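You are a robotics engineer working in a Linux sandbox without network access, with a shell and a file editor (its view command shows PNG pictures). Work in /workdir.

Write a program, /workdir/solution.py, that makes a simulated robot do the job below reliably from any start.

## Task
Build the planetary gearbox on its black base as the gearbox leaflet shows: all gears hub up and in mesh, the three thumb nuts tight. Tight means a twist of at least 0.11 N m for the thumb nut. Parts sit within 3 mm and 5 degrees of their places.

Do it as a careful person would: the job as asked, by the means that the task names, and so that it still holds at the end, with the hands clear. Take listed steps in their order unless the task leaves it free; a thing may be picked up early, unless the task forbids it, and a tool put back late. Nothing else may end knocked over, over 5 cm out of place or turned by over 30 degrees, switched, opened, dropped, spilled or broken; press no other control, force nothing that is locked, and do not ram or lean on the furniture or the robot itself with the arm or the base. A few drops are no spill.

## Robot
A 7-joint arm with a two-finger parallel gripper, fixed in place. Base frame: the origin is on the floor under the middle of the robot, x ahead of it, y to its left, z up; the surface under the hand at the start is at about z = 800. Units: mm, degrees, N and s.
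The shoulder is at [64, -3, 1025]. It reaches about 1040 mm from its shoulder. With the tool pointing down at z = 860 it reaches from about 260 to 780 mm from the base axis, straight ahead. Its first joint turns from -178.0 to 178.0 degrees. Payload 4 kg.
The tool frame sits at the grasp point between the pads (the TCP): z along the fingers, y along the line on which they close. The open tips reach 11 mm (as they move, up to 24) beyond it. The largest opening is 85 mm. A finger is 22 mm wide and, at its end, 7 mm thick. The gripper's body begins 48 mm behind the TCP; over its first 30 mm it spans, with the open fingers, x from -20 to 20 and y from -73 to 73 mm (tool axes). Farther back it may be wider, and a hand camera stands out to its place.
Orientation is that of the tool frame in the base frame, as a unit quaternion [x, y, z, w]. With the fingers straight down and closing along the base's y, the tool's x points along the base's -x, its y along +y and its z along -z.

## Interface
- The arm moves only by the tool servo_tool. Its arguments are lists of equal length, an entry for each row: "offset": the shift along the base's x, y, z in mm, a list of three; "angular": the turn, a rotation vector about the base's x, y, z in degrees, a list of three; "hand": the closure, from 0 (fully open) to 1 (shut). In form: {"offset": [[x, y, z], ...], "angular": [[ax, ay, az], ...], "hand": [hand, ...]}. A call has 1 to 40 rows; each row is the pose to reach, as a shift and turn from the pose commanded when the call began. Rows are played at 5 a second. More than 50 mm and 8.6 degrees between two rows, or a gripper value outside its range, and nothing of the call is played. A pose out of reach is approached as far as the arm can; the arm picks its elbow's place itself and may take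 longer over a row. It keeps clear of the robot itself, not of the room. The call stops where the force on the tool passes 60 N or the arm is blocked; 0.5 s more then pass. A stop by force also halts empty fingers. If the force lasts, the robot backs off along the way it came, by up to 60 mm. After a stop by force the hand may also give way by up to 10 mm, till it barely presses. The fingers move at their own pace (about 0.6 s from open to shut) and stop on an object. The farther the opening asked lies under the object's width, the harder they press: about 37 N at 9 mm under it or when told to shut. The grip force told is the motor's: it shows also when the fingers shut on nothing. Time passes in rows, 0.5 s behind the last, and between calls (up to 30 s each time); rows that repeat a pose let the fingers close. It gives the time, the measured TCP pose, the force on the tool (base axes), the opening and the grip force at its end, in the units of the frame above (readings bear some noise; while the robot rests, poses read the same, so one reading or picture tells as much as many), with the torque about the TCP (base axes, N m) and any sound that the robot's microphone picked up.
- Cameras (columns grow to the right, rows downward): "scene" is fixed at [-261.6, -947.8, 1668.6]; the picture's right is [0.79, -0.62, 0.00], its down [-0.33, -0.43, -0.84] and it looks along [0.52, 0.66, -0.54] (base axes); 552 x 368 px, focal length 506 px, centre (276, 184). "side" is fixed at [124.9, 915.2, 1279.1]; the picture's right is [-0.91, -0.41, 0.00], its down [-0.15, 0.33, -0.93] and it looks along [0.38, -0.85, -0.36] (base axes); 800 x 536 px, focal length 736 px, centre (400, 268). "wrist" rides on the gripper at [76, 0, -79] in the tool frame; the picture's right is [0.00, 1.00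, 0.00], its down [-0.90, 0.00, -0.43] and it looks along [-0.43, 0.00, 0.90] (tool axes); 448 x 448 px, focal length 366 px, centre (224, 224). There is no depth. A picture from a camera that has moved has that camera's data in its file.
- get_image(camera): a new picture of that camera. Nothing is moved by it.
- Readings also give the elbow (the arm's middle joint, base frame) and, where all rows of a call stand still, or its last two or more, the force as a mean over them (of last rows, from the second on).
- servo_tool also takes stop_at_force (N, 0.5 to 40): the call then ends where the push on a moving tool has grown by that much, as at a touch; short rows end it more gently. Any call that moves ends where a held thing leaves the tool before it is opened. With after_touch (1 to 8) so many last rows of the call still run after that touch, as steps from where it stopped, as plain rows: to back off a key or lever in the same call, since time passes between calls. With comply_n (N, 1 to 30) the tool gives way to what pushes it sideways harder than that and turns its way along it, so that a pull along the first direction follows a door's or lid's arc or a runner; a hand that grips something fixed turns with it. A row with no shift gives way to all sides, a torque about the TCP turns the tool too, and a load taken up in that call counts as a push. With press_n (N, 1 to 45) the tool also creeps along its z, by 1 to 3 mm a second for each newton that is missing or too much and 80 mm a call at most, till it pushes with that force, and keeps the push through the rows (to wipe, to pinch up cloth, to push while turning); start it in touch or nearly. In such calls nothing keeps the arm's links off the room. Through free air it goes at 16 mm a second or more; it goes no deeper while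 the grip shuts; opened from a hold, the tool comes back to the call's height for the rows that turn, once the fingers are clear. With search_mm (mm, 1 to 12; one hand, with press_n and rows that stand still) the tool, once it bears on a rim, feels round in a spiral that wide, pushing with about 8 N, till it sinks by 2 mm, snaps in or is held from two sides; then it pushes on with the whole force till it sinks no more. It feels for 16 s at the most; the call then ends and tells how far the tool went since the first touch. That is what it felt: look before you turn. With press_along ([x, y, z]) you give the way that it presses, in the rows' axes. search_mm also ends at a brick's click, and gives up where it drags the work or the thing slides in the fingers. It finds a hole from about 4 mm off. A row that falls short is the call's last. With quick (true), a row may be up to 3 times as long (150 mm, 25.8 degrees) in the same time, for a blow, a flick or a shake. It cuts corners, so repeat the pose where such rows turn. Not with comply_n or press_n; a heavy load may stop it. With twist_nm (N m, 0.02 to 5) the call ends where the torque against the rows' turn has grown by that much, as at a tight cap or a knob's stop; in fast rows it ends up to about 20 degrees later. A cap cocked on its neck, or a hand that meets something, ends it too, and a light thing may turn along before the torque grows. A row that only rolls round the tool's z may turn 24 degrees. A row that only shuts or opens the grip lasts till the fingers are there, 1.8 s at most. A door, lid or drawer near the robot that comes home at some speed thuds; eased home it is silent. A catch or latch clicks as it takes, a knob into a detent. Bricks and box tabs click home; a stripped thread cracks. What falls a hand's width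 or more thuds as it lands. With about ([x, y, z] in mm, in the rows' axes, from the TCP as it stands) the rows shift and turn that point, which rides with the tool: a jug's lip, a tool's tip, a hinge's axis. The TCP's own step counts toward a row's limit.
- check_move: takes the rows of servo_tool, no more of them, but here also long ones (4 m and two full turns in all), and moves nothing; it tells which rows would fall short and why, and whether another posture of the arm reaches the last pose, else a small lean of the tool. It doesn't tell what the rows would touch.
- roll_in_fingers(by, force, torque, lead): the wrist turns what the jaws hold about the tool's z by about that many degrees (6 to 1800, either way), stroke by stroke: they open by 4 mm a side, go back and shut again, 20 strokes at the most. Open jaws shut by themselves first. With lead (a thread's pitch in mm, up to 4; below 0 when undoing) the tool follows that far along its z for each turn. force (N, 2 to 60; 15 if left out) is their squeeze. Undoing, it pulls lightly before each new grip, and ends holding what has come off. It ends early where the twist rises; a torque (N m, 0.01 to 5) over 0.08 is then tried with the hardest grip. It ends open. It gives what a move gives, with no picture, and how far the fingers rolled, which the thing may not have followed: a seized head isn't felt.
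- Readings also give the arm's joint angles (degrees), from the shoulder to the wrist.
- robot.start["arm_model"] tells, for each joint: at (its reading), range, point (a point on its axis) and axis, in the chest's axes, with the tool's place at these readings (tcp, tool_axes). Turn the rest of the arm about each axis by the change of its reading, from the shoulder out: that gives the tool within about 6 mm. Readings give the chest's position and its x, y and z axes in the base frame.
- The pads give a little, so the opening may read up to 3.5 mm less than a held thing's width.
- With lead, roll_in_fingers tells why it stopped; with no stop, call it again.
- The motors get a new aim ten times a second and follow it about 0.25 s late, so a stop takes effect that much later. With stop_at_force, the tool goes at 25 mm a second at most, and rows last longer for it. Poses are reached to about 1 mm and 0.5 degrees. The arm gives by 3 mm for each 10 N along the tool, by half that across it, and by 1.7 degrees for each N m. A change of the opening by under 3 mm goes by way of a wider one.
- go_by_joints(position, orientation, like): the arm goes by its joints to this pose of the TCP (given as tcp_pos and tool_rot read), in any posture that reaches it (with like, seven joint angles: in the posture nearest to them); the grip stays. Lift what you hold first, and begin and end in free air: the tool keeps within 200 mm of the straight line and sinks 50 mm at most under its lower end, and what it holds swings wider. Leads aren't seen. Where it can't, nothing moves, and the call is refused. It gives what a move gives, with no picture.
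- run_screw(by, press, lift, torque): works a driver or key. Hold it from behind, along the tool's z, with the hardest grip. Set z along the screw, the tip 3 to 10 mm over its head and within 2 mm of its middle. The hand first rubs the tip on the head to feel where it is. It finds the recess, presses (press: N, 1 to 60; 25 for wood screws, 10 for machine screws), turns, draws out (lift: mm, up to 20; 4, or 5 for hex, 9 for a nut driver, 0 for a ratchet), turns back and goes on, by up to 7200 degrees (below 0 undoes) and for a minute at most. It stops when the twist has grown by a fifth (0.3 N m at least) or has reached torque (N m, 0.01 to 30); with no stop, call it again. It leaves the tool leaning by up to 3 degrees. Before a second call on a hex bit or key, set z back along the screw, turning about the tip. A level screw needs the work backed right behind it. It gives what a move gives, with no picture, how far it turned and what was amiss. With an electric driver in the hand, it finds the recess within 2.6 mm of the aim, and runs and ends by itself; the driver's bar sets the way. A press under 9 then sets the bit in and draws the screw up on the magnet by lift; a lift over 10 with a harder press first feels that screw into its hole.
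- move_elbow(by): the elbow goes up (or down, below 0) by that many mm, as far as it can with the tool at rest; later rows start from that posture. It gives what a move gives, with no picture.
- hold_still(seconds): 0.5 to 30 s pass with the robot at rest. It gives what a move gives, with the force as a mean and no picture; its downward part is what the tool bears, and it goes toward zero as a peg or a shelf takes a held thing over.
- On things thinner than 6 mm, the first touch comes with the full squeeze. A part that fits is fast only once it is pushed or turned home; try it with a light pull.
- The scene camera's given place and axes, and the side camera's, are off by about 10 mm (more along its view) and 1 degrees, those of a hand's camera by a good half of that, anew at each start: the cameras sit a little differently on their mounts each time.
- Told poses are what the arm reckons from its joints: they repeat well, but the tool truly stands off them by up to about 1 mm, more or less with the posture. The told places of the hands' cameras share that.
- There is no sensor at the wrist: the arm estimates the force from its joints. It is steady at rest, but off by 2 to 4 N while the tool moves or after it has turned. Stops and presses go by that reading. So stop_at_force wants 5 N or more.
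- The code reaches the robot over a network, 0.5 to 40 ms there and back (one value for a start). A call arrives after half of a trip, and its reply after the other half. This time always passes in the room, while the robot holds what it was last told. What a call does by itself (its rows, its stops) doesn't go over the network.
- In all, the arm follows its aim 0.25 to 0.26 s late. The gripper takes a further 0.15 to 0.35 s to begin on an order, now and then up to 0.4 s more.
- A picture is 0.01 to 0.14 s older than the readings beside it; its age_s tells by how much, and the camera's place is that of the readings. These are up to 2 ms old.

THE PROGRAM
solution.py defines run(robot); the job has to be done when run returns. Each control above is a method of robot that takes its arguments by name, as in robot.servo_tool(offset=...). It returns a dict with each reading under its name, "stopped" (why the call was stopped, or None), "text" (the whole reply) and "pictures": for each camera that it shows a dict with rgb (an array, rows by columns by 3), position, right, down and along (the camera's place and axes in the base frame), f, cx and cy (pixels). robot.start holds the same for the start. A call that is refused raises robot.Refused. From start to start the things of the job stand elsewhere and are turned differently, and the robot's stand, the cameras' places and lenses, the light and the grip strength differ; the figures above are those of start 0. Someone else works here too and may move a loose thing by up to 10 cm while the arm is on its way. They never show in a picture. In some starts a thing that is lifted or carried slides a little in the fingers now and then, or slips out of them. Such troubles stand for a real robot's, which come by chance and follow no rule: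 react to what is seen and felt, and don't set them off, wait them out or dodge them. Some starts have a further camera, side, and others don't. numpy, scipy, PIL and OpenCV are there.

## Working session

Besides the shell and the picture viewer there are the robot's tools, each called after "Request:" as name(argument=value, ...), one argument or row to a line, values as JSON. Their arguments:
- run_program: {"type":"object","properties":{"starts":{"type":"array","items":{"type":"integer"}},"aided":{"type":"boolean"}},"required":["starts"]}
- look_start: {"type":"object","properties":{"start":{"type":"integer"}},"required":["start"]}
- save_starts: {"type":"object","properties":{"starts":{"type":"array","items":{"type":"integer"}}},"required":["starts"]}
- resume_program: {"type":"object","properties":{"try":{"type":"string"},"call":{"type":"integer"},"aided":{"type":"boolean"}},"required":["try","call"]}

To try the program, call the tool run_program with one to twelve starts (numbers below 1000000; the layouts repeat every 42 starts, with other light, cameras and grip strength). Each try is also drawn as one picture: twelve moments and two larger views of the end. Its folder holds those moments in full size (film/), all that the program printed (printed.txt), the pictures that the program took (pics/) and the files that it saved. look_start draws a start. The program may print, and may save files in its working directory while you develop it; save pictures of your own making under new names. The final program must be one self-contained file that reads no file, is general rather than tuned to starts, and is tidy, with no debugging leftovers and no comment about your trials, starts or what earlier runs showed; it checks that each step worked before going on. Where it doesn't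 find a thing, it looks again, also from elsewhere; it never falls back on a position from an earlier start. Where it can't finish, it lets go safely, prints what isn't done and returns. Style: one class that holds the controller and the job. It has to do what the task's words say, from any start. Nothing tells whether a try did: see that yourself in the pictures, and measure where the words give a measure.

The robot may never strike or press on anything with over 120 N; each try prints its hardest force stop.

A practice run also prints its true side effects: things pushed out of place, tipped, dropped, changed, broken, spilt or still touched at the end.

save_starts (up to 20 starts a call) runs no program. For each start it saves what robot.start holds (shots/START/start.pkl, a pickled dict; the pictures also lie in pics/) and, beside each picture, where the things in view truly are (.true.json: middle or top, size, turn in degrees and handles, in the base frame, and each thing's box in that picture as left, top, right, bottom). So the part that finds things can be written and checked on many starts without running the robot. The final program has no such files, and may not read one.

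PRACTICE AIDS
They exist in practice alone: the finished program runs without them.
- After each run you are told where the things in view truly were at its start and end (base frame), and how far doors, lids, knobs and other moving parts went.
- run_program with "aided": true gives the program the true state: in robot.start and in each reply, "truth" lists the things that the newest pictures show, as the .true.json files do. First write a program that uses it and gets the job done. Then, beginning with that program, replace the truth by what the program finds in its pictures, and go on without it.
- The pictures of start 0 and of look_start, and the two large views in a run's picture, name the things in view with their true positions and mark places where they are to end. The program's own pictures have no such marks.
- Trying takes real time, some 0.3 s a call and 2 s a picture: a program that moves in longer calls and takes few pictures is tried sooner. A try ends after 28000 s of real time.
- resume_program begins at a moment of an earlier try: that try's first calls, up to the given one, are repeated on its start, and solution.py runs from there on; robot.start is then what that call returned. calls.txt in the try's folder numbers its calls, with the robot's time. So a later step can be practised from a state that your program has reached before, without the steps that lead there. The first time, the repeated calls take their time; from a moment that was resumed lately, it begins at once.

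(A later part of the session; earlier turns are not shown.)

```bash
cd /workdir/dev; cat p6_parts.py p7_handle.py
```

```text
    # ------------------------------------------------------------ finding the loose parts

    def fitted_of(self, shape):
        return [part for part in self.fitted if part.shape is shape]

    def best_views(self, views, point, radius):
        rim = point + radius * towards(np.arange(0, 360, 45.0))
        shares = [(in_sight(view, self.base, rim).mean(), view) for view in views]
        costs = [(np.linalg.norm(origin(view.camera) - point) / share ** 2, view)
                 for share, view in shares if share > 0.6]
        return [view for _, view in sorted(costs, key=lambda pair: pair[0])[:4]]

    def recognise(self, shape, point, views, reach=8):
        """The best match for a part of this shape near the point, however it lies."""
        part = SimpleNamespace(shape=shape, pose=shift(point - shape.middle), score=0.0)
        views = self.best_views(views, point, shape.radius + 4)
        if len(views) < 2:
            return part
        around = map_cells(self.base, point + level_grid(shape.radius + 4, 2))
        floors, counts = np.unique(self.floors[around], return_counts=True)
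        for rests in (shape.rests[:1], shape.rests[1:2], shape.rests[2:]):
            if rests and (part.score < SURE or shape is NUT):
                pose, score = best_pose(shape, views, point, floors[np.argsort(-counts)[:3]], reach, rests)
                middle = apply(pose, shape.middle)
                floor = self.floors[map_cells(self.base, middle + level_grid(3, 3))].min()
                if score > part.score and middle[2] > floor:
                    part.pose, part.score = pose, score
        return part

    def survey(self, stagger=0):
        """Pictures the bench all round the base and lists the parts that are still loose."""
        self.open_in_the_clear(WIDE_OPEN)
        rows = ((-125, range(-400, 401, 160)), (0, range(480, -481, -160)),
                (140, (-400, -250, -110, 0, 110, 250, 400)))
        views = [self.look_at(apply(self.base, [x + stagger / 2, y + stagger, -PLATE_HEIGHT]), 320)
                 for x, row in rows for y in row]
        views = [view for view in views if view]
        self.ground, self.bench_top = chart_bench(self.base, views) or (self.ground, self.bench_top)
        if self.ground is None:
            return
        self.floors = np.where(self.ground > self.bench + RACK + 1, np.float32(self.bench), self.ground)
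        on_plate = ndimage.binary_erosion(PLATE_AREA, iterations=2) & self.lost_one
        self.floors[on_plate] = np.round(grown(self.heights_with(self.fitted), 4))[on_plate]
        self.loose = []
        for shape in (RING, BRIDGE, NUT, SUN, PLANET, PIN):
            if len(self.fitted_of(shape)) < shape.count:
                self.list_parts(shape, views, self.bench_top | on_plate)
        self.chart_obstacles()

    def list_parts(self, shape, views, allowed):
        """Adds the best matches to the loose parts; for pins, which are faint, also doubtful ones."""
        matches = [self.recognise(shape, point, views)
                   for point in likely_places(self.base, views, shape, allowed, self.floors)
                   if not any(touches(part, point, 3) for part in self.loose)]
        wanted = shape.count - len(self.fitted_of(shape))
        for part in sorted(matches, key=lambda match: -match.score):
            known = self.loose + [other for other in self.mistaken if other.shape is shape]
            if (wanted and part.score > (0.45 if shape is PIN else 0.3)
                    and not any(touches(other, middle_of(part), 3) for other in known)):
                self.loose.append(part)
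                wanted -= part.score > SURE or shape is not PIN

    def close_view(self, point, radius, others):
        """A picture of the point from as near as is safe, from another side than the other views."""
        points = np.r_[finger_points(self.opening), BODY_POINTS]
        rim = point + radius * towards(np.arange(0, 360, 45.0)) - 5 * Z
        choices = []
        for roll, lean in itertools.product(range(-150, 151, 30), (-5, 10, 25, 45)):
            for distance in range(150 + int(radius), 300, 15):
                pose = placed(self.attitude(point, roll, lean), apply(self.mount, distance * Z), point)
                if self.headroom(apply(pose, points), 12) > 14:
                    eye = apply(pose, origin(self.mount))
                    apart = min([angle_between(eye - point, origin(view.camera) - point) for view in others] + [40])
                    cost = distance + 0.15 * abs(roll - self.roll_of(self.aim)) - 4 * apart
                    cost += 1.5 * abs(angle_between(eye - point, Z) - 28)
                    choices.append((cost + 300 * behind_plate(eye, self.base, rim).mean(), pose))
                    break
        pose = self.cheapest(choices)
        return self.look() if pose is not None and self.travel(pose) else None

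    def inspect(self, part, shape):
        """Looks closely from several sides whether the part is there and of this shape, and how it lies."""
        self.open_in_the_clear(WIDE_OPEN)
        views = []
        for _ in range(3):
            views += filter(None, [self.close_view(middle_of(part), shape.radius, views)])
            seen = self.recognise(shape, middle_of(part), views, reach=6)
            if seen.score > SURE:
                break
        if seen.score < 0.6:
            return False
        part.shape, part.pose, part.score = shape, seen.pose, seen.score
        self.level(part)
        return True

    def level(self, part):
        """A part that is nearly upright on a flat place is exactly so."""
        foot = origin(part.pose) + part.shape.radius * towards(np.arange(0, 360, 30.0))
        flat = np.ptp(self.floors[map_cells(self.base, foot)]) < 1
        if tilt_of(part.pose) < (8 if flat or part.shape.radius < 20 else 1):
            part.pose = plumb(part.pose, part.shape.height * 0.7 * Z)

    def locate(self, shape):
        """A loose part of this shape, freshly measured; looks over the whole bench again if need be."""
        for stagger in (0, 50, -50, 25, None):
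            alike = [part for part in self.loose
                     if part.shape is shape or (part.shape.colour == shape.colour and part.score < SURE)]
            for part in sorted(alike, key=lambda p: (p.shape is not shape, self.whim() / 50 - p.score)):
                if self.inspect(part, shape):
                    return part
                if part.shape is shape:
                    self.forget(part)
                    if part.score > SURE:
                        break
                    self.mistaken.append(part)
            if stagger is not None:
                self.mistaken = [] if stagger < 0 else self.mistaken
                self.survey(stagger)
        raise RuntimeError(f"no {shape.name} was found")

    def forget(self, part):
        self.loose = [other for other in self.loose if other is not part]
        self.chart_obstacles()

    # ------------------------------------------------------------ taking and moving parts

    def workable(self, pose):
        """Whether the arm can reach the pose, back out of it along the fingers and rise from there."""
        return all(self.posture(shift(up * Z) @ pose @ shift(-back * Z)) is not None
                   for up, back in ((0, 0), (0, APPROACH), (60, 0)))

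    def grasps(self, part, bands, pitches, final_tilt=0):
        """The grasps that touch nothing else and allow the part to be set down at a tilt, best first."""
        pitches = [pitch for pitch in pitches if abs(abs(pitch) - final_tilt) < MOST_LEAN]
        found = []
        for band, gap in itertools.product(bands, (11, 6)):
            fingers = np.r_[finger_points(band[0] + gap), finger_points(band[0] - 2)]
            for hold, pitch, penalty in holds(part, band, pitches):
                pose = part.pose @ hold
                lean = 180 - tilt_of(pose)
                if lean < MOST_LEAN and all(self.clearance(pose @ shift(-back * Z), fingers) > 0.6
                                            for back in (0, 15, 30, APPROACH)):
                    cost = penalty + 0.5 * abs(pitch) + lean ** 2 / 150 + 0.03 * abs(self.roll_of(pose)) + 11 - gap
                    cost += 12 * (self.clearance(pose, fingers, roomy=True) < 0.6) + 20 * abs(pose[2, 1])
                    found.append(SimpleNamespace(hold=hold, width=band[0], gap=gap, cost=cost + self.whim()))
        for grasp in sorted(found, key=lambda g: g.cost):
            if self.workable(part.pose @ grasp.hold):
                yield grasp

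    def free_spot(self, shape):
        """The flat place within easy reach that has the most room round it."""
        heights = self.maps[2]
        flat = (cv2.morphologyEx(heights, cv2.MORPH_GRADIENT, np.ones((3, 3))) < 0.5) & self.bench_top
        room = np.minimum(ndimage.distance_transform_edt(flat), shape.radius + 45)
        room += 0.3 * np.minimum(ndimage.distance_transform_edt(heights < self.bench + 40), 150)
        rows, columns = np.mgrid[:MAP_SIZE[0]:5, :MAP_SIZE[1]:5].reshape(2, -1)
        points = map_points(self.base, rows, columns, heights[rows, columns])
        beyond = np.maximum(np.abs(np.linalg.norm((points - self.shoulder)[:, :2], axis=1) - 520) - 60, 0)
        return points[np.argmax(room[rows, columns] - 0.3 * beyond
                                - 0.05 * np.linalg.norm(points - origin(self.base), axis=1))]

    def plan_move(self, part):
        """A grasp, and a pose in the open to set the part down in: upright if one turn can do it."""
        shape, spot = part.shape, self.free_spot(part.shape)
        dead_ends = []
        for tilt, height in [rest for rest in shape.rests if rest[0] in (0, 90, 180)]:
            for grasp, target in self.moves(part, spot + height * Z, tilt):
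                if any(angle_between(axis_of(target), axis) < 12 for axis in dead_ends):
                    continue
                if tilt != 90 or any(self.moves(SimpleNamespace(shape=shape, pose=target), spot + shape.middle, 0)):
                    return grasp, target
                dead_ends.append(axis_of(target))
        return None, None

    def moves(self, part, point, tilt):
        """Grasps and poses, best first, for setting a part down at a tilt with its middle at a point."""
        outward = towards(self.azimuth(point))
        for end_over_end in (0, 180) if part.shape is PIN and tilt_of(part.pose) > 45 else (0,):
            part.pose = part.pose @ placed(turn(X * end_over_end), part.shape.middle, part.shape.middle)
            found = []
            for grasp in itertools.islice(self.grasps(part, part.shape.bands, range(-170, 181, 10), tilt), 60):
                fingers = finger_points(grasp.width + 8)
                for attitude in set_down_attitudes(grasp.hold, tilt):
                    pose = placed(attitude, part.shape.middle, point) @ grasp.hold
                    lean = 180 - tilt_of(pose)
                    drop = max(0.0, 1.2 - self.clearance(pose, fingers)) if lean < MOST_LEAN else np.inf
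                    if drop < 3:
                        cost = grasp.cost + lean ** 2 / 150 + 6 * drop + 0.03 * abs(self.roll_of(pose))
                        found.append((cost + 60 * abs(axis_of(attitude) @ outward), grasp, shift(drop * Z) @ pose))
            for _, grasp, pose in sorted(found, key=lambda move: move[0]):
                if self.workable(pose):
                    yield grasp, pose @ inverse(grasp.hold)

    def holding(self):
        return self.held is not None and self.reading["grip_force"] > 3 and self.opening > 4

    def pick(self, part, grasp):
        """Takes the part and lifts it; says whether it is in the hand as planned."""
        self.chart_obstacles()
        self.open_in_the_clear(grasp.width + grasp.gap)
        if not self.travel(part.pose @ grasp.hold @ shift(-APPROACH * Z)):
            return False
        pose, score = refine(part.shape, part.pose, [self.look()], slack=(2, 2, 0.15, 0.2, 0.2, 2))
        if score < 0.3:
            return False
        part.pose = pose
        self.level(part)
        pose = part.pose @ grasp.hold
        self.glide(pose @ shift(-34 * Z))
        if self.glide(pose, speed=25, stop_at_force=10) or self.glide(pose, speed=15, stop_at_force=10):
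            self.set_opening(0)
        if self.closure < 1 or not -4.5 < self.opening - grasp.width < 2:
            self.set_opening(grasp.width + grasp.gap)
            self.glide(pose @ shift(-APPROACH * Z), speed=80)
            return False
        self.held = SimpleNamespace(shape=part.shape, width=grasp.width, grip=centred(inverse(self.tool) @ part.pose))
        self.forget(part)
        self.check_grip()
        self.glide(shift(30 * Z) @ self.aim, speed=60)
        return self.holding()

    def check_grip(self):
        """Measures how the part lies in the fingers, where it may have slid or turned."""
        view = self.look()
        pose, self.held.score = held_pose(self.held.shape, self.held.grip, view)
        self.held.grip = centred(inverse(view.tool) @ pose)

    def carry(self, target):
        """Brings the held part to a pose in free air and checks on it; says whether it is still held."""
        for _ in range(2):
            if self.holding() and self.travel(target @ inverse(self.held.grip)) and self.holding():
                self.check_grip()
                return True
        return False

    def lower(self, target, speed=8):
        """Lowers the held part until it bears on something; gives its height over the target pose."""
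        for _ in range(2):
            self.glide(shift(-(self.height_over(target) + 5) * Z) @ self.aim, speed, stop_at_force=9)
            if self.height_over(target) < 1.2:
                break
        return self.height_over(target)

    def height_over(self, target):
        return (self.tool @ self.held.grip)[2, 3] - target[2, 3]

    def let_go(self, gap=4):
        """Opens the fingers a little and draws them back."""
        part = SimpleNamespace(shape=self.held.shape, pose=self.tool @ self.held.grip, score=2.0)
        self.set_opening(self.held.width + gap)
        self.held = None
        self.glide(self.aim @ shift(-APPROACH * Z), speed=80)
        return part

    def set_down(self, target):
        """Puts the held part on the bench; says whether it got there."""
        if not self.carry(shift(20 * Z) @ target):
            return False
        self.glide(shift(6 * Z) @ target @ inverse(self.held.grip), speed=25, stop_at_force=10)
        self.lower(target, speed=6)
        self.loose.append(self.let_go(gap=10))
        self.chart_obstacles()
        return True

    def empty_hand(self):
        """Puts down a part that did not go in, or looks for one that has slipped out."""
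        if self.holding():
            spot = self.free_spot(self.held.shape)
            self.set_down(shift(spot) @ turn(Z * spin_of(self.attitude(spot) @ self.held.grip)))
        if self.holding():
            raise RuntimeError(f"the {self.held.shape.name} could not be put down")
        if self.held:
            self.held, self.lost_one = None, True
            self.survey()

    def fetch(self, shape, seats):
        """Gets a part into the hand, held so that it can be fitted; first sets it upright if need be."""
        while self.setbacks < 10:
            part = self.locate(shape)
            self.chart_obstacles(without=part)
            small, tilt = shape.radius < 20, tilt_of(part.pose)
            pitches = () if tilt > (1 if small else 20) else (0,) if small else (0, -7, 7, -14, 14)
            grasp = next((g for g in itertools.islice(self.grasps(part, shape.bands[:1], pitches), 40)
                          if self.choose_seat(seats, inverse(g.hold), g.width) is not None), None)
            if grasp is None:
                grasp, target = self.plan_move(part)
                if grasp is None:
                    self.forget(part)
                    self.mistaken.append(part)
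                elif self.pick(part, grasp) and self.set_down(target):
                    self.setbacks += 0.3
                    continue
            elif self.pick(part, grasp):
                return
            self.setbacks += 1
            self.empty_hand()
        raise RuntimeError(f"the {shape.name} could not be taken and fitted")

    def choose_seat(self, seats, grip, width):
        """Of a part's equally good final poses on the base, the one that suits the hand best."""
        fingers, choices = finger_points(width + 4), []
        for seat in seats:
            pose = self.base @ seat @ inverse(grip)
            roll = self.roll_of(pose)
            if abs(roll) < 145 and self.headroom(apply(pose, BODY_POINTS), 6) > 4:
                crowding = sum(self.headroom(apply(pose, fingers), margin) < -1.5 for margin in (1, 2, 4, 6))
                choices.append((15 * crowding + 0.05 * abs(roll) + 0.02 * abs(roll - self.roll_of(self.aim)), pose))
        pose = self.cheapest(choices)
        return None if pose is None else pose @ grip
```

```bash
cd /workdir/dev; cat p8_job.py t_dev.py t_quick.py seg.sh
```

```text
    # ------------------------------------------------------------ fitting

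    def insert(self, seat, entry, rocking):
        """Lowers the held part into its seat; where it catches, feels for the hole or rocks it into mesh."""
        if not self.carry(shift((entry + 14) * Z) @ seat):
            return False
        self.glide(shift((entry + 4) * Z) @ seat @ inverse(self.held.grip), speed=25, stop_at_force=10)
        for attempt in range(5):
            left = self.lower(seat)
            if left < 2.5 or attempt == 4 or not self.holding():
                break
            if (left < min(entry - 3, TOOTH_HEIGHT + 4)) != (attempt == 2):
                self.play([self.aim @ turn(Z * rocking * np.sin(k * np.pi / 10)) for k in range(1, 21)], press_n=4)
            else:
                self.play([self.aim] * 3, press_n=8, search_mm=4)
        if self.holding() and -4 < left < 2.5:
            return True
        self.glide(shift((entry + 14 - left) * Z) @ self.aim, speed=20)
        return False

    def start_thread(self, seat):
        """Sets the held nut on its stud and turns it until a light pull no longer lifts it."""
        entry = STUD_TOP - SHOULDER - ARM_THICKNESS
        seat = seat @ turn(Z * (100 - self.roll_of(seat @ inverse(self.held.grip))))
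        for attempt in range(2):
            if not self.carry(shift((entry + 14) * Z) @ seat):
                break
            if self.lower(seat) > entry - 0.5 or attempt:
                self.play([self.aim] * 3, press_n=6, search_mm=3)
            if self.holding() and 3 < self.height_over(seat) < entry + 2:
                pivot = apply(self.aim, origin(self.held.grip))
                self.play([placed(turn(-Z * 8 * k), pivot, pivot) @ self.aim for k in range(1, 21)], press_n=4)
                rest = self.aim
                self.glide(shift(6 * Z) @ rest, speed=5, stop_at_force=8)
                if self.holding() and self.tool[2, 3] - rest[2, 3] < 1.2:
                    return self.glide(shift(Z) @ rest, speed=10)
            self.glide(shift((entry + 14 - self.height_over(seat)) * Z) @ self.aim, speed=20, stop_at_force=15)
        return False

    def roll_nut(self, by, torque):
        """Turns the nut between the fingers; gives how far, and whether the twist rose to the torque."""
        self.command(self.robot.roll_in_fingers, by=by, lead=np.sign(by) * NUT_PITCH, torque=torque)
        self.closure = 1.0 if self.holding() else 1 - self.opening / WIDE_OPEN
        return abs(self.reading.get("fingers rolled", 0)), "torque asked for" in (self.reading["stopped"] or "")

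    def tighten(self, seat):
        """Runs the nut down its stud until the twist shows it tight; backs it off if it jams on the way."""
        due, rolled = 360 * self.height_over(seat) / NUT_PITCH, 0
        for torque in (NUT_TWIST,) * 4 + (0.8 * NUT_TWIST, 0.65 * NUT_TWIST):
            turned, tight = self.roll_nut(900, torque)
            rolled += turned
            if tight and self.roll_nut(60, torque)[1]:
                if rolled > due / 2:
                    return True
                self.roll_nut(-min(rolled + 500, 1800), 2 * NUT_TWIST)
                break
        return False

    def confirm(self, part, seat):
        """Looks whether the part now sits in its seat, and notes how the gears' teeth stand."""
        view = self.look()
        for _ in range(2):
            pose = shift(origin(seat)) @ turn(Z * spin_of(part.pose))
            part.pose, part.score = refine(part.shape, pose, [view], slack=(0.3, 0.3, 1, 0.1, 0.1, 5))
            if part.score > LIKELY and np.linalg.norm(origin(part.pose) - origin(seat)) < 2.5:
                part.pose = shift(origin(seat)) @ turn(Z * spin_of(part.pose))
                self.fitted.append(part)
                self.chart_obstacles()
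                return True
            self.open_in_the_clear(WIDE_OPEN)
            view = self.look_at(origin(seat), 230, lean=0) or view
        return False

    def read_teeth(self):
        """Measures anew how the teeth of the fitted gears stand."""
        self.open_in_the_clear(WIDE_OPEN)
        views = [self.look_at(origin(self.base), 210)]
        for gear in self.fitted_of(SUN) + self.fitted_of(PLANET) if views[0] else ():
            fits = [refine(gear.shape, gear.pose @ turn(Z * spin), views, slack=(1, 1, 0.1, 0.1, 0.1, 5))
                    for spin in range(0, 30, 5)]
            gear.pose = shift(origin(gear.pose)) @ turn(Z * spin_of(max(fits, key=lambda fit: fit[1])[0]))

    def tooth_phase(self, shape):
        spins = [spin_of(inverse(self.base) @ gear.pose) for gear in self.fitted_of(shape)]
        return np.angle(np.exp(12j * np.radians(spins)).sum(), deg=True) / 12

    def seat_spins(self, shape):
        """The turns about its axis, on the base, at which a part goes in."""
        if shape is PLANET:
            return 15 - self.tooth_phase(SUN) + np.arange(0, 360, 30)
        if shape is RING:
            return 5 + self.tooth_phase(PLANET) / 3 + np.arange(0, 360, 10)
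        return POST_ANGLES if shape is BRIDGE else np.arange(0, 360, 6)

    def fit(self, shape, place, entry=0.0, rocking=0.0):
        """Fits one part at a place on the base, trying again until it is seen to be there."""
        self.setbacks = 0
        while True:
            if shape is PLANET or shape is RING:
                self.read_teeth()
            seats = [shift(place) @ turn(Z * spin) for spin in self.seat_spins(shape)]
            self.fetch(shape, seats)
            seat = self.choose_seat(seats, self.held.grip, self.held.width)
            if seat is not None and (self.start_thread(seat) if shape is NUT else self.insert(seat, entry, rocking)):
                home = shape is not NUT or self.tighten(seat)
                if home or not self.holding():
                    if self.confirm(self.let_go(), seat):
                        if home:
                            return
                        raise RuntimeError("a thumb nut does not get tight")
                    self.lost_one = True
            caught = self.holding()
            self.setbacks += 1
            self.empty_hand()
            if caught:
                self.follow_base()

    # ------------------------------------------------------------ the job

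    def build(self):
        self.find_base()
        bushes = BUSH_CIRCLE * towards(np.array(BUSH_ANGLES))
        for bush in bushes:
            self.fit(PIN, bush - PIN_DEPTH * Z, entry=PIN_DEPTH, rocking=10)
        self.loose = [part for part in self.loose if part.shape is not PIN]
        self.fit(SUN, 0 * Z, entry=SHAFT_TOP, rocking=10)
        for bush in bushes:
            self.fit(PLANET, bush, entry=PIN.height - PIN_DEPTH, rocking=14)
        self.fit(RING, 0 * Z, entry=STUD_TOP - 4, rocking=5)
        self.fit(BRIDGE, SHOULDER * Z, entry=RING.height - SHOULDER, rocking=3)
        for hole in ARM_HOLES:
            self.fit(NUT, hole + (SHOULDER + ARM_THICKNESS) * Z)

    def withdraw(self):
        """Lowers anything still held until it rests, lets go, and lifts the hand clear."""
        if self.holding():
            self.lower(shift(self.bench * Z), speed=25)
            self.let_go()
        self.held = None
        self.travel(shift(LOOKOUT) @ self.attitude(LOOKOUT))

    def run(self):
        try:
            self.build()
            print("The gearbox is built and its three thumb nuts are tight.")
        except (RuntimeError, self.robot.Refused) as trouble:
            left = [f"{shape.count - len(self.fitted_of(shape))} x {shape.name}"
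                    for shape in (PIN, SUN, PLANET, RING, BRIDGE, NUT) if len(self.fitted_of(shape)) < shape.count]
            print(f"Not finished: {trouble}. Still to fit: {', '.join(left) or 'nothing'}.")
        self.withdraw()


def run(robot):
    GearboxBuilder(robot).run()

import time, pickle, traceback, resource
np.set_printoptions(precision=2,suppress=True,linewidth=200)
cv2.setNumThreads(1)
def ps(p): return f"{origin(p)} tilt {tilt_of(p):.1f} spin {spin_of(p):.1f}"
class Spy:
    def __init__(s,robot): s.r=robot; s.n=0; s.start=robot.start; s.Refused=robot.Refused; s.d=None; s.truth=[]
    def __getattr__(s,name):
        def call(**k):
            r=getattr(s.r,name)(**k); s.n+=1
            if name!='get_image' and 'tcp_pos' in r:
                o={a:b for a,b in k.items() if a not in('offset','angular','hand','position','orientation','like')}
                if 'offset' in k: o=f"{len(k['offset'])}r {np.array(k['offset'][-1])} {np.array(k['angular'][-1]).round(1)} {o or ''}"
                extra={a:b for a,b in r.items() if not a.startswith('stopped') and a not in('stops so far','out of reach, approached as far as the arm can','mean force','stopped','text','clock','tcp_pos','tool_rot','force','wrist_torque','gripper_width','grip_force','joint angles','elbow',"joints allow a turn about the tool's z of",'chest position','chest axes','truth','pictures')}
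                open('log.txt','a').write(f"   #{s.n} {r['clock']} {name[:5]} {o} -> {r['tcp_pos']} F{r['force']} T{r['wrist_torque']} w{r['gripper_width']}/{r['grip_force']} q{np.round(r['joint angles']).astype(int).tolist()} {(r['stopped'] or '').replace('the force on the tool changed by as much as was asked; the commanded pose now lies on the row','TOUCH').replace(chr(39)+'s line, as far along as the tool got','')} {extra or ''}\n")
            if r.get('truth'): s.truth=r['truth']
            return r
        return call
class Dev(GearboxBuilder):
    tag='base'; nv=0
    def note(self,*a): open('log.txt','a').write(f"@{self.robot.n} v{self.nv-1} "+' '.join(f'{x:.2f}' if isinstance(x,(float,np.floating)) else str(x) for x in a)+'\n')
    def recognise(self,*a,**k):
        self.last=super().recognise(*a,**k); return self.last
    def look(self):
        v=super().look(); h=self.held
        pickle.dump(dict(truth=self.robot.truth,tag=self.tag,n=self.robot.n,png=cv2.imencode('.png',v.image)[1],told=v.told,tool=v.tool,opening=v.opening,f=v.f,centre=v.centre,base=self.base,err=self.mount_error,mount=self.mount,
            held=h and (h.shape.name,h.grip),parts=[(p.shape.name,p.pose) for p in self.loose],fitted=[(p.shape.name,p.pose) for p in self.fitted]),open('V.pkl','ab'))
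        v.index=self.nv; self.nv+=1
        return v
def trace(name,show):
    f=getattr(GearboxBuilder,name,None)
    if f is None: return
    def g(self,*a,**k):
        old=self.tag; self.tag=name; before=self.held and self.held.grip
        r=f(self,*a,**k); self.tag=old
        try: self.note(name.upper(),*show(self,r,before,*a))
        except Exception as e: self.note(name.upper(),r,'(log error)',e)
        return r
    setattr(Dev,name,g)
trace('find_base',lambda s,r,b:(ps(s.base),origin(s.mount_error),turn_vector(s.mount_error)))
trace('survey',lambda s,r,b,*a:[f"\n      {p.shape.name} {middle_of(p).round(0)} t{tilt_of(p.pose):.0f} s{p.score:.2f}" for p in s.loose])
trace('inspect',lambda s,r,b,p,sh:(r,sh.name,middle_of(s.last),'tilt',tilt_of(s.last.pose),'score',s.last.score,'was',p.score))
trace('pick',lambda s,r,b,p,g:(r,p.shape.name,middle_of(p),'pitch',180-tilt_of(g.hold),'roll',s.roll_of(s.tool),'gap',g.gap,'w',s.opening,s.reading['grip_force']))
trace('check_grip',lambda s,r,b,*a:(s.held.shape.name,origin(s.held.grip)-origin(b),turn_vector(s.held.grip@inverse(b)),s.held.score))
trace('plan_move',lambda s,r,b,p:(ps(r[1]@r[0].hold),'part',ps(r[1])))
for n in ('fit','set_down','empty_hand','insert','start_thread','tighten','lower','roll_nut'): trace(n,lambda s,r,b,*a:(r,))
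trace('confirm',lambda s,r,b,p,seat:(r,p.shape.name,p.score))
trace('follow_base',lambda s,r,b:(ps(s.base),))
trace('read_teeth',lambda s,r,b:([round(spin_of(inverse(s.base)@g.pose)%30,1) for g in s.fitted[3:]],))
def run(robot):
    t=time.time(); d=Dev(Spy(robot))
    try: d.run()
    except Exception: print(traceback.format_exc()[-600:]); d.note(traceback.format_exc())
    print('fitted',len(d.fitted),'real',round(time.time()-t),'cpu',round(time.process_time()),'MB',resource.getrusage(0).ru_maxrss//1000)

Dev.tighten=lambda self,seat: True
_c=Dev.confirm
Dev.confirm=lambda self,part,seat: _c(self,part,shift(5.6*Z)@seat if part.shape is NUT else seat)
#!/bin/bash
# seg.sh run from to
awk -v a=$2 -v b=$3 '{n=$1; gsub(/[#@]/,"",n); if(($1~/^[#@]/) && n+0>=a && n+0<=b) print}' /workdir/runs/$1/log.txt | sed -E "s/\{'position'.*\]\} ->/->/; s/\{'(stops so|out of r).*//; s/ T\[[^]]*\]//; s/ q\[[^]]*\]//; s/ +/ /g; s/stop_at_force/stop/" | cut -c1-${4:-190}
```

```bash
cd /workdir/dev; cat p1_geom.py p2_pics.py p3_model.py
```

```text
"""Builds the planetary gearbox: pins, sun gear, planet gears, ring gear, bridge, thumb nuts.

The wrist camera is calibrated on the base's three brass bushes. Parts are then found by
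matching the edges of simple solid models to its pictures. Lengths are in mm and angles in
degrees; a pose is a 4 x 4 matrix. A part's own frame has its origin in the middle of its
underside and z up its axis. The base's frame has its origin at the foot of the motor shaft
and x towards the rear post.
"""
import itertools
from types import SimpleNamespace

import cv2
import numpy as np
from scipy import ndimage
from scipy.optimize import least_squares
from scipy.spatial.transform import Rotation

X, Y, Z = np.eye(3)

PLATE_HEIGHT = 65.3          # top of the black plate over the bench
PLATE_BACK, PLATE_FRONT, PLATE_SIDE, PLATE_THICKNESS = 66.3, -51.7, 64.0, 12.0
BUSH_ANGLES, BUSH_CIRCLE = (60.0, -60.0, 180.0), 24.0
POST_ANGLES, POST_CIRCLE = (0.0, 120.0, -120.0), 55.0
SHOULDER, STUD_TOP, SHAFT_TOP = 40.8, 54.7, 17.7     # heights over the plate
BOARD, RACK = 8.0, 18.0      # heights of the boards and of the pin rack over the bench
LEAFLET_WIDTH, LEAFLET_LENGTH, LEAFLET_LEAN = 420.0, 297.0, 60.0
BENCH_GUESS = 800.0
PIN_DEPTH = 9.6
TOOTH_HEIGHT, ARM_THICKNESS = 12.0, 5.8
NUT_PITCH = 1.0
NUT_TWIST = 0.2              # N m; tight is 0.11 or more
SURE, LIKELY = 0.85, 0.5     # scores of a match to a picture
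WIDE_OPEN = 85.2
APPROACH = 48.0              # length of the straight way into and out of a grasp
MOST_LEAN = 63.0             # of the fingers from plumb
WRIST = -309.5 * Z           # where the last three joints meet, in the tool frame
LOOKOUT = np.array([420.0, 0.0, 1140.0])     # a place for the hand, well above everything


# ---------------------------------------------------------------- poses

def unit(v):
    return v / np.maximum(np.linalg.norm(v, axis=-1, keepdims=True), 1e-9)


def wrap(angle, period=360.0):
    return (angle + period / 2) % period - period / 2


def bearing(v):
    return float(np.degrees(np.arctan2(v[1], v[0])))


def towards(angle):
    """Level unit vector(s) with the given bearing(s)."""
    a = np.radians(angle)
    return np.stack([np.cos(a), np.sin(a), np.zeros_like(a)], axis=-1)


def angle_between(a, b):
    return float(np.degrees(np.arctan2(np.linalg.norm(np.cross(a, b)), np.dot(a, b))))


def shift(v):
    pose = np.eye(4)
    pose[:3, 3] = v
    return pose


def turn(rotation_vector):
    pose = np.eye(4)
    pose[:3, :3] = cv2.Rodrigues(np.radians(np.asarray(rotation_vector, float)))[0]
    return pose


def turn_vector(pose):
    return Rotation.from_matrix(pose[:3, :3]).as_rotvec(degrees=True)


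def swing(a, b):
    """The shortest turn that takes direction a to direction b."""
    axis = np.cross(a, b)
    if np.linalg.norm(axis) < 1e-6:
        axis = np.cross(a, X if abs(a[0]) < 0.9 else Y)
    return turn(unit(axis) * angle_between(a, b))


def inverse(pose):
    return np.linalg.inv(pose)


def apply(pose, points):
    return np.asarray(points, float) @ pose[:3, :3].T + pose[:3, 3]


def origin(pose):
    return pose[:3, 3].copy()


def axis_of(pose):
    return pose[:3, 2].copy()


def tilt_of(pose):
    return angle_between(axis_of(pose), Z)


def spin_of(pose):
    """Bearing of the x axis once the z axis has been swung plumb."""
    plumb = Z if pose[2, 2] > 0 else -Z
    return bearing((swing(axis_of(pose), plumb) @ pose)[:3, 0])


def placed(pose, local_point, at):
    """The pose, shifted so that one of its own points lies at the given place."""
    return shift(at - apply(pose, local_point)) @ pose


def blend(a, b, t):
    pose = turn(t * turn_vector(b @ inverse(a))) @ a
    pose[:3, 3] = (1 - t) * origin(a) + t * origin(b)
    return pose


def row_count(a, b, speed):
    """How many servo rows the step between two poses needs, as a fraction."""
    return max(np.linalg.norm(origin(b) - origin(a)) * 5 / speed, np.linalg.norm(turn_vector(b @ inverse(a))) / 7.2)


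def paced(poses, speed):
    """Evenly spaced servo rows along a chain of poses."""
    run = np.cumsum([0] + [row_count(a, b, speed) + 1e-6 for a, b in zip(poses, poses[1:])])
    places = np.interp(np.linspace(0, run[-1], int(run[-1]) + 2)[1:-1], run, np.arange(len(poses)))
    return [blend(poses[int(k)], poses[int(k) + 1], k % 1) for k in places] + [poses[-1]]


def plumb(pose, pivot):
    """The pose, swung upright about one of its own points."""
    return placed(swing(axis_of(pose), Z) @ pose, pivot, apply(pose, pivot))


def tool_attitude(pointing, camera_side):
    """Tool with its fingers along `pointing` and its camera towards that bearing."""
    return swing(-Z, pointing) @ turn(Z * camera_side) @ turn(X * 180)


# ---------------------------------------------------------------- the gripper's shape

def finger_reach(opening):
    """How far the fingertips reach beyond the TCP; they swing on 57.5 mm links."""
    return float(np.sqrt(57.5 ** 2 - (opening / 2 - 5.7) ** 2)) - 33.0


def finger_blocks(opening):
    """Each finger as stacked blocks, each block as eight corners in the tool frame."""
    tip, pad = finger_reach(opening), opening / 2
    levels = [(tip, 11, pad, pad + 7.2), (tip - 18, 11, pad, pad + 12), (tip - 37, 13.5, pad, pad + 19),
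              (tip - 47, 14, pad, pad + 32), (tip - 58, 19.5, min(pad + 1, 30), pad + 35),
              (-66, 19.5, 8, 62 + 0.25 * pad)]
    return [np.array([(sx * half, side * y, z) for z, half, *ys in pair for sx in (-1, 1) for y in ys])
            for side in (-1, 1) for pair in zip(levels, levels[1:])]


def finger_points(opening):
    weights = np.array([[u * v * w for u in (a, 1 - a) for v in (b, 1 - b) for w in (c, 1 - c)]
                        for a in np.linspace(0, 1, 5) for b in np.linspace(0, 1, 6) for c in np.linspace(0, 1, 4)])
    return np.concatenate([weights @ block for block in finger_blocks(opening)])


def block_points(*spans):
    return np.array(list(itertools.product(*(np.linspace(a, b, int((b - a) / 14) + 2) for a, b in spans))))


BODY_POINTS = np.concatenate(
    [radius * towards(np.arange(0, 360, 20.0)) + z * Z
     for radius, levels in ((44, range(-82, -150, -15)), (48, range(-150, -330, -20))) for z in levels]
    + [block_points((-20, 20), (-66, 66), (-85, -66)), block_points((-30, 30), (-30, 30), (-64, -63)),
       block_points((40, 112), (-26, 26), (-125, -68)), block_points((40, 80), (-48, 48), (-205, -165))])


# ---------------------------------------------------------------- pictures

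def project(view, points, camera=None):
    camera = view.camera if camera is None else camera
    local = (np.asarray(points, float) - camera[:3, 3]) @ camera[:3, :3]
    return local[..., :2] / np.maximum(local[..., 2:], 1.0) * view.f + view.centre


def on_level(view, pixels, height):
    """Where the rays through these pixels meet a level plane."""
    flat = (np.asarray(pixels, float) - view.centre) / view.f
    rays = np.concatenate([flat, np.ones_like(flat[..., :1])], -1) @ view.camera[:3, :3].T
    return origin(view.camera) + rays * (height - view.camera[2, 3]) / np.minimum(rays[..., 2:], -1e-3)


def sample(image, pixels, method=cv2.INTER_LINEAR):
    """Values of an image at a two-dimensional array of pixel positions; zero outside."""
    return cv2.remap(image.astype(np.float32), np.clip(pixels, -99, 9999).astype(np.float32), None, method)


def unhidden(view, points):
    """Which points lie inside the picture and are not behind a finger."""
    pixel = np.rint(project(view, points)).astype(int)
    rows, columns = view.clear.shape
    u, v = np.clip(pixel[..., 0], 3, columns - 4), np.clip(pixel[..., 1], 3, rows - 4)
    local = apply(inverse(view.tool), points)
    between = (np.abs(local[..., 1]) < view.opening / 2 - 0.3) & (local[..., 2] < finger_reach(view.opening))
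    return (u == pixel[..., 0]) & (v == pixel[..., 1]) & (view.clear[v, u] | between)


def brassiness(image):
    red, green, blue = np.moveaxis(image.astype(np.float32), -1, 0)
    return (np.minimum(red, 1.4 * green) - blue - np.maximum(red - 1.8 * green, 0)) / (red + blue + 20)


def bush_points(base):
    return apply(base, BUSH_CIRCLE * towards(np.array(BUSH_ANGLES)))


def spot_base(view, height):
    """Rough pose of the base, but for thirds of a turn: three brass spots on a black field."""
    light = view.image.mean(axis=2)
    yellow = view.image[..., :2].mean(axis=2) - view.image[..., 2]
    dark = 0.42 * np.percentile(light, 90)
    on_black = cv2.medianBlur(light.astype(np.uint8), 41) < dark
    spots = (brassiness(view.image) > 0.22) & (yellow > 0.25 * dark) & on_black & view.clear
    _, _, boxes, _ = cv2.connectedComponentsWithStats(cv2.dilate(spots.astype(np.uint8), np.ones((3, 3))))
    boxes = np.array([box for box in boxes[1:] if 6 <= min(box[2:4]) and max(box[2:4]) <= 45]).reshape(-1, 5)
    boxes = boxes[np.argsort(-boxes[:, 4])[:25]]
    points = on_level(view, boxes[:, :2] + (boxes[:, 2:4] - 1) / 2, height)
    best, best_error = None, 0.12
    for triple in itertools.combinations(points, 3):
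        corners = np.array(triple)
        sides = np.linalg.norm(corners - np.roll(corners, 1, axis=0), axis=1) / (BUSH_CIRCLE * np.sqrt(3))
        if abs(sides.mean() - 1) > 0.15 or np.ptp(sides) > best_error:
            continue
        middle = corners.mean(axis=0)
        around = middle + towards(np.arange(0, 360, 10.0))[:, None] * np.array([[35], [40], [45]])
        if np.mean(sample(light, project(view, around)) < dark) > 0.65:
            spin = np.angle(sum(np.exp(3j * np.radians(bearing(middle - c))) for c in corners), deg=True) / 3
            best, best_error = shift(middle) @ turn(Z * spin), np.ptp(sides)
    return best


def bush_pixel(view, guess):
    """Exact pixel of the middle of a bush near the guessed point, or None."""
    spokes, radii = towards(np.arange(0, 360, 7.5)), np.arange(2.0, 8.1, 0.1)
    yellow = view.image[..., :2].mean(axis=2) - 0.6 * view.image[..., 2]
    terms = np.c_[spokes[:, :2], np.ones(len(spokes))]
    middle = np.array(guess, float)
    for _ in range(4):
        if not unhidden(view, middle + 7 * spokes).all():
            return None
        profile = sample(yellow, project(view, middle + spokes[:, None] * radii[:, None]))
        floor = 0.65 * profile.min(axis=1, keepdims=True) + 0.35 * profile.max(axis=1, keepdims=True)
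        weight = np.maximum(profile - floor, 1e-6)
        radius = weight @ radii / weight.sum(axis=1)
        circle = least_squares(lambda q, r=radius: terms @ q - r, [0, 0, 5], loss="cauchy", f_scale=0.15)
        middle[:2] += circle.x[:2]
    good = np.percentile(np.abs(circle.fun), 70) < 0.2 and abs(circle.x[2] - 5) < 0.7
    return project(view, middle) if good else None


def plate_lightness(views, base):
    """Mean brightness just inside the plate's corners: low only for the true heading."""
    corners = apply(base, [[(x, y, 0) for x in (PLATE_FRONT + inset, PLATE_BACK - inset)
                            for y in (inset - PLATE_SIDE, PLATE_SIDE - inset)] for inset in (2.5, 4, 6)])
    return np.concatenate([sample(v.image, project(v, corners))[unhidden(v, corners)] for v in views]).mean()


# ---------------------------------------------------------------- the parts' shapes

def circle(radius, centre=(0.0, 0.0)):
    return radius * towards(np.arange(0, 360, 7.5))[:, :2] + np.asarray(centre)[:2]


def rectangle(near, far, side):
    return np.array([(near, -side), (far, -side), (far, side), (near, side)], float)


def repeated(corners, count):
    """An outline made of a few corners, repeated round the axis."""
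    spins = np.exp(2j * np.pi * np.arange(count) / count)
    points = (spins[:, None] * np.array([complex(x, y) for x, y in corners])).ravel()
    return np.c_[points.real, points.imag]


def mirrored(half):
    return [(x, -y) for x, y in half] + half[::-1]


def filled(shape, points):
    index = np.clip(((points - shape.corner) / shape.cell).astype(int), 0, np.array(shape.voxels.shape) - 1)
    return shape.voxels[index[..., 0], index[..., 1], index[..., 2]]


def solid(name, prisms, step, bevel=0.0, cell=0.4, **facts):
    """A part made of prisms (outline, bottom, top, solid or hollow), with points on its edges.

    `period` is the turn after which the part looks the same (0 if it is round). `rests` lists
    the tilts and heights of the middle at which it can lie. `bands` are the cylinders by which it
    can be held (diameter, height, lowest level for the fingers); it is fitted by the first.
    `usual` is the score of a good match to a picture.
    """
    radius = max(np.linalg.norm(outline, axis=1).max() for outline, *_ in prisms)
    height = max(top for _, _, top, is_solid in prisms if is_solid)
    shape = SimpleNamespace(name=name, radius=radius, height=height, middle=height / 2 * Z, cell=cell,
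                            corner=np.array([-radius - 2, -radius - 2, -2]), **facts)
    width = int((2 * radius + 4) / shape.cell)
    levels = np.arange(-2, height + 2, shape.cell) + shape.cell / 2
    shape.voxels = np.zeros((width, width, len(levels)), bool)
    rims, walls = [], []
    for outline, bottom, top, is_solid in prisms:
        fine = np.zeros((3 * width, 3 * width), np.uint8)
        cv2.fillPoly(fine, [((outline - shape.corner[:2]) * 3 / shape.cell).astype(np.int32)], 1)
        shape.voxels[(fine.T[1::3, 1::3, None] > 0) & (levels > bottom) & (levels < top)] = is_solid
        corners = np.c_[outline, np.zeros(len(outline))]
        sides = np.roll(corners, -1, axis=0) - corners
        normals = np.cross(unit(sides), Z) * (1 if is_solid else -1)
        ends = np.r_[0, np.cumsum(np.linalg.norm(sides, axis=1))]
        for run in np.arange(step / 2, ends[-1], step):
            k = np.searchsorted(ends, run) - 1
            point = corners[k] + unit(sides[k]) * (run - ends[k])
            rims += [(point + z * Z, unit(sides[k]), normals[k], up * Z) for z, up in ((bottom, -1), (top, 1))]
        walls += [(corner + z * Z, normals[k - 1], normals[k])
                  for k, corner in enumerate(corners) for z in np.arange(bottom + step / 2, top, step)]
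    rims, walls = np.array(rims), np.reshape(walls, (-1, 3, 3))
    point, _, out, up = np.moveaxis(rims, 1, 0)
    out, up = 1.5 * cell * out, 1.5 * cell * up
    shape.rims = rims[filled(shape, point - out - up)
                      & ~filled(shape, point + out - up) & ~filled(shape, point + up - out)]
    shape.rims[:, 0] += bevel * (shape.rims[:, 3] - shape.rims[:, 2])
    out = 1.5 * cell * unit(walls[:, 1] + walls[:, 2])
    shape.walls = walls[filled(shape, walls[:, 0] - out) & ~filled(shape, walls[:, 0] + out)]
    coarse = shape.voxels[::3, ::3, ::3]
    shape.skin = (np.argwhere(coarse & ~ndimage.binary_erosion(coarse)) * 3 + 0.5) * shape.cell + shape.corner
    return shape


TEETH = repeated(mirrored([(9.45, 1.55), (11.2, 1.6), (12.4, 1.25), (13.6, 0.45)]), 12)
INNER_TEETH = repeated(mirrored([(37.95, 2.3), (34.3, 0.4)]), 36)
SPOKES = repeated(mirrored([(3.0, 4.7), (39.0, 4.7)]), 3)
ARMS = repeated(mirrored([(5.6, 9.5)] + [(55 + x, y) for x, y, _ in 9.5 * towards(np.arange(90, 0, -20.0))]), 3)
ARM_HOLES = POST_CIRCLE * towards(np.array(POST_ANGLES))
GEAR_RESTS = ((0, 10), (22, 6), (34, 7), (62, 12), (90, 13), (125, 12), (180, 10))

PIN = solid("planet pin", [(circle(3.9), 0.6, 29.4, True)],
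            step=0.8, bevel=0.45, count=3, colour="plain", usual=0.55, period=0,
            rests=((0, 15), (90, 4)), bands=((8, 23, 16), (8, 23, None)))
PLANET = solid("planet gear", [(TEETH, 0, 12, True), (circle(7.4), 12, 19.7, True), (circle(4), 0, 19.7, False)],
               step=1.2, count=3, colour="plain", usual=0.5, period=30,
               rests=GEAR_RESTS, bands=((15.5, 17, 13), (27, 6, None)))
SUN = solid("sun gear", [(TEETH, 0, 12, True), (circle(8.6), 12, 20.7, True), (circle(4), 0, 20.7, False)],
            step=1.2, count=1, colour="brass", usual=0.42, period=30,
            rests=GEAR_RESTS, bands=((17.5, 17, 13), (27, 6, None)))
NUT = solid("thumb nut", [(circle(6.4), 0, 5.6, True), (circle(10.7), 5.6, 14.6, True), (circle(3), 0, 14.6, False)],
            step=1.0, count=3, colour="brass", usual=0.8, period=0,
            rests=((0, 7.3), (18, 8.5), (47, 10), (90, 11), (155, 5), (180, 7.3)), bands=((22, 10, 4), (22, 10, None)))
RING = solid("ring gear",
             [(circle(44.8), 0, 26.4, True), (circle(38), 12, 26.4, False), (INNER_TEETH, 0, 12, False),
              (SPOKES, 22, 26.4, True), (circle(10.7), 22, 37.6, True), (circle(6), 37.6, 66.8, True)],
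             step=2.2, count=1, colour="red", usual=0.55, period=120,
             rests=((0, 34), (8, 31), (90, 45), (137, 31)), bands=((12, 56, 44), (12, 56, None)))
BRIDGE = solid("bearing bridge",
               [(ARMS, 0, 5.7, True), (circle(16.9), 0, 17.1, True), (circle(6), 0, 17.1, False)]
               + [(circle(3.2, hole), 0, 5.7, False) for hole in ARM_HOLES],
               step=2.0, count=1, colour="blue", usual=0.8, period=120,
               rests=((0, 9), (8, 7)), bands=((34, 12, 7.5),))
PLATE = solid("base plate", [(rectangle(PLATE_FRONT, PLATE_BACK, PLATE_SIDE), 0, PLATE_THICKNESS, True)],
              step=2.5, cell=1.0, usual=0.6)
DARK_PRINT = rectangle(-137, -69.5, 36.6) - [0, 134.2]
LEAFLET = solid("leaflet", [(rectangle(-LEAFLET_LENGTH / 2, LEAFLET_LENGTH / 2, LEAFLET_WIDTH / 2), 0, 2, True),
                            (DARK_PRINT, 0, 2, False)],
                step=5.0, cell=1.0, usual=0.8)


# ---------------------------------------------------------------- matching shapes to pictures

def edge_field(image):
    """Edge directions as doubled angles (complex); a clear edge has a length near one."""
    smooth = cv2.GaussianBlur(np.sqrt(image + np.float32(8)), (0, 0), 0.8)
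    slope = (cv2.Scharr(smooth, -1, 1, 0) + 1j * cv2.Scharr(smooth, -1, 0, 1)) / 32
    energy = (np.abs(slope) ** 2).sum(axis=2)
    return ((slope ** 2).sum(axis=2) / (energy + 0.01 + 5 * np.median(energy))).astype(np.complex64)


def visible_edges(shape, pose, view, most=None):
    """The edge points that the view shows: places, pixels and normals in the picture."""
    eye = apply(inverse(pose), origin(view.camera))
    facing = np.einsum("nij,nj->ni", shape.walls[:, 1:], eye - shape.walls[:, 0])
    walls = shape.walls[facing[:, 0] * facing[:, 1] < 0]
    points = np.r_[shape.rims[:, 0], walls[:, 0]]
    along = np.r_[shape.rims[:, 1], np.tile(Z, (len(walls), 1))]
    out = unit(np.r_[shape.rims[:, 2] + shape.rims[:, 3], walls[:, 1] + walls[:, 2]])
    if most and len(points) > most:
        some = np.linspace(0, len(points) - 1, most).astype(int)
        points, along, out = points[some], along[some], out[some]
    steps = np.geomspace(1, np.hypot(2 * shape.radius, shape.height), 26)[:, None, None]
    seen = ~filled(shape, points + 1.4 * shape.cell * out + steps * unit(eye - points)).any(axis=0)
    seen &= np.abs((along * unit(eye - points)).sum(axis=1)) < 0.98
    points, along = apply(pose, points[seen]), along[seen] @ pose[:3, :3].T
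    pixels = project(view, points)
    along = project(view, points + 0.1 * along) - pixels
    seen = unhidden(view, points)
    return points[seen], pixels[seen], unit(along[seen])[:, ::-1] * [1, -1]


def match_scores(shape, pose, views, offsets=np.zeros((1, 3)), most=None):
    """How well the shape's edges lie on the pictures' (1 is good), for each shift of the pose.

    Every direction of edge counts alike, so that a long straight edge is no match.
    """
    total, count = np.zeros(len(offsets)), 0
    middle = apply(pose, shape.middle)
    for view in views:
        _, pixels, normals = visible_edges(shape, pose, view, most)
        flat = [1, view.field.shape[1]]
        moves = np.rint(project(view, middle + offsets) - project(view, middle)).astype(int) @ flat
        found = view.field.take(moves[:, None] + np.rint(pixels).astype(int) @ flat, mode="clip")
        wanted = (normals[:, 0] - 1j * normals[:, 1]) ** 2
        weights = 1 / (3 + (np.outer(wanted, wanted.conj()).real > 0.8).sum(axis=1))
        total += (found @ (wanted * weights).astype(np.complex64)).real
        count += weights.sum()
    return total / max(count, 2) / shape.usual


def edge_offsets(view, pixels, normals, span):
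    """Distance along each normal to the likeliest edge within `span` pixels, and its weight."""
    steps = np.arange(-span - 1, span + 1.01, 0.25)
    profile = np.sqrt(np.maximum(sample(view.image, pixels[:, None] + normals[:, None] * steps[:, None],
                                        cv2.INTER_CUBIC), 0) + 8)
    slope = np.linalg.norm(profile[:, 6:] - profile[:, :-6], axis=2)
    middle, before, after = slope[:, 1:-1], slope[:, :-2], slope[:, 2:]
    peaks = middle * (middle >= before) * (middle > after)
    best = (np.sqrt(peaks) * np.exp(-0.5 * (steps[4:-4] / span) ** 2)).argmax(axis=1)
    peak, before, after = (a[np.arange(len(best)), best] for a in (peaks, before, after))
    between = np.clip(0.5 * (after - before) / np.maximum(2 * peak - before - after, 1e-6), -0.5, 0.5)
    return steps[4:-4][best] + 0.25 * between, peak ** 2 / (peak ** 2 + 1.0)


def refine(shape, pose, views, slack=(20, 20, 20, 40, 40, 40), axes=np.eye(3), spans=(3, 2.5, 2, 1.5, 1.5)):
    """Moves the pose onto the pictures' edges; gives it with its score.

    `slack` is how far it may be expected to shift along and turn about the three `axes`.
    """
    moved = np.zeros(6)
    stiffness = np.diag(1 / np.square(slack))
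    for span in spans:
        middle = apply(pose, shape.middle)
        rows, gaps, weights = [np.zeros((0, 6))], [[]], [[]]
        for view in views:
            points, pixels, normals = visible_edges(shape, pose, view)
            if len(points) == 0:
                continue
            gap, weight = edge_offsets(view, pixels, normals, span)
            per_mm = np.stack([((project(view, points + 0.1 * a) - pixels) * normals).sum(1) * 10 for a in axes.T], 1)
            rows.append(np.c_[per_mm, np.radians(np.cross((points - middle) @ axes, per_mm))])
            gaps.append(gap)
            weights.append(weight)
        rows, gaps, weights = (np.concatenate(a) for a in (rows, gaps, weights))
        step = np.zeros(6)
        for _ in range(4):
            weighted = rows.T * (weights / (1 + ((gaps - rows @ step) / (0.35 * span)) ** 2))
            step = np.linalg.solve(weighted @ rows + stiffness, weighted @ gaps - stiffness @ moved)
        moved += step
        pose = placed(turn(axes @ step[3:]) @ pose, shape.middle, middle + axes @ step[:3])
    return pose, float(match_scores(shape, pose, views)[0])


def level_grid(reach, step):
    x, y = np.meshgrid(*[np.arange(-reach, reach + 0.01, step)] * 2)
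    return np.c_[x.ravel(), y.ravel(), np.zeros(x.size)]


def attitudes(shape, tilt):
    """Turns that cover all the ways in which the shape can lie at this tilt."""
    spins = np.arange(0, shape.period, 6.0 if shape.period == 30 else 4.0) if shape.period else [0]
    headings = np.linspace(0, 360, int(np.ceil(24 * np.sqrt(abs(np.sin(np.radians(tilt)))) + 0.01)), endpoint=False)
    return [turn(towards(heading) * tilt) @ turn(Z * spin) for heading in headings for spin in spins]
```

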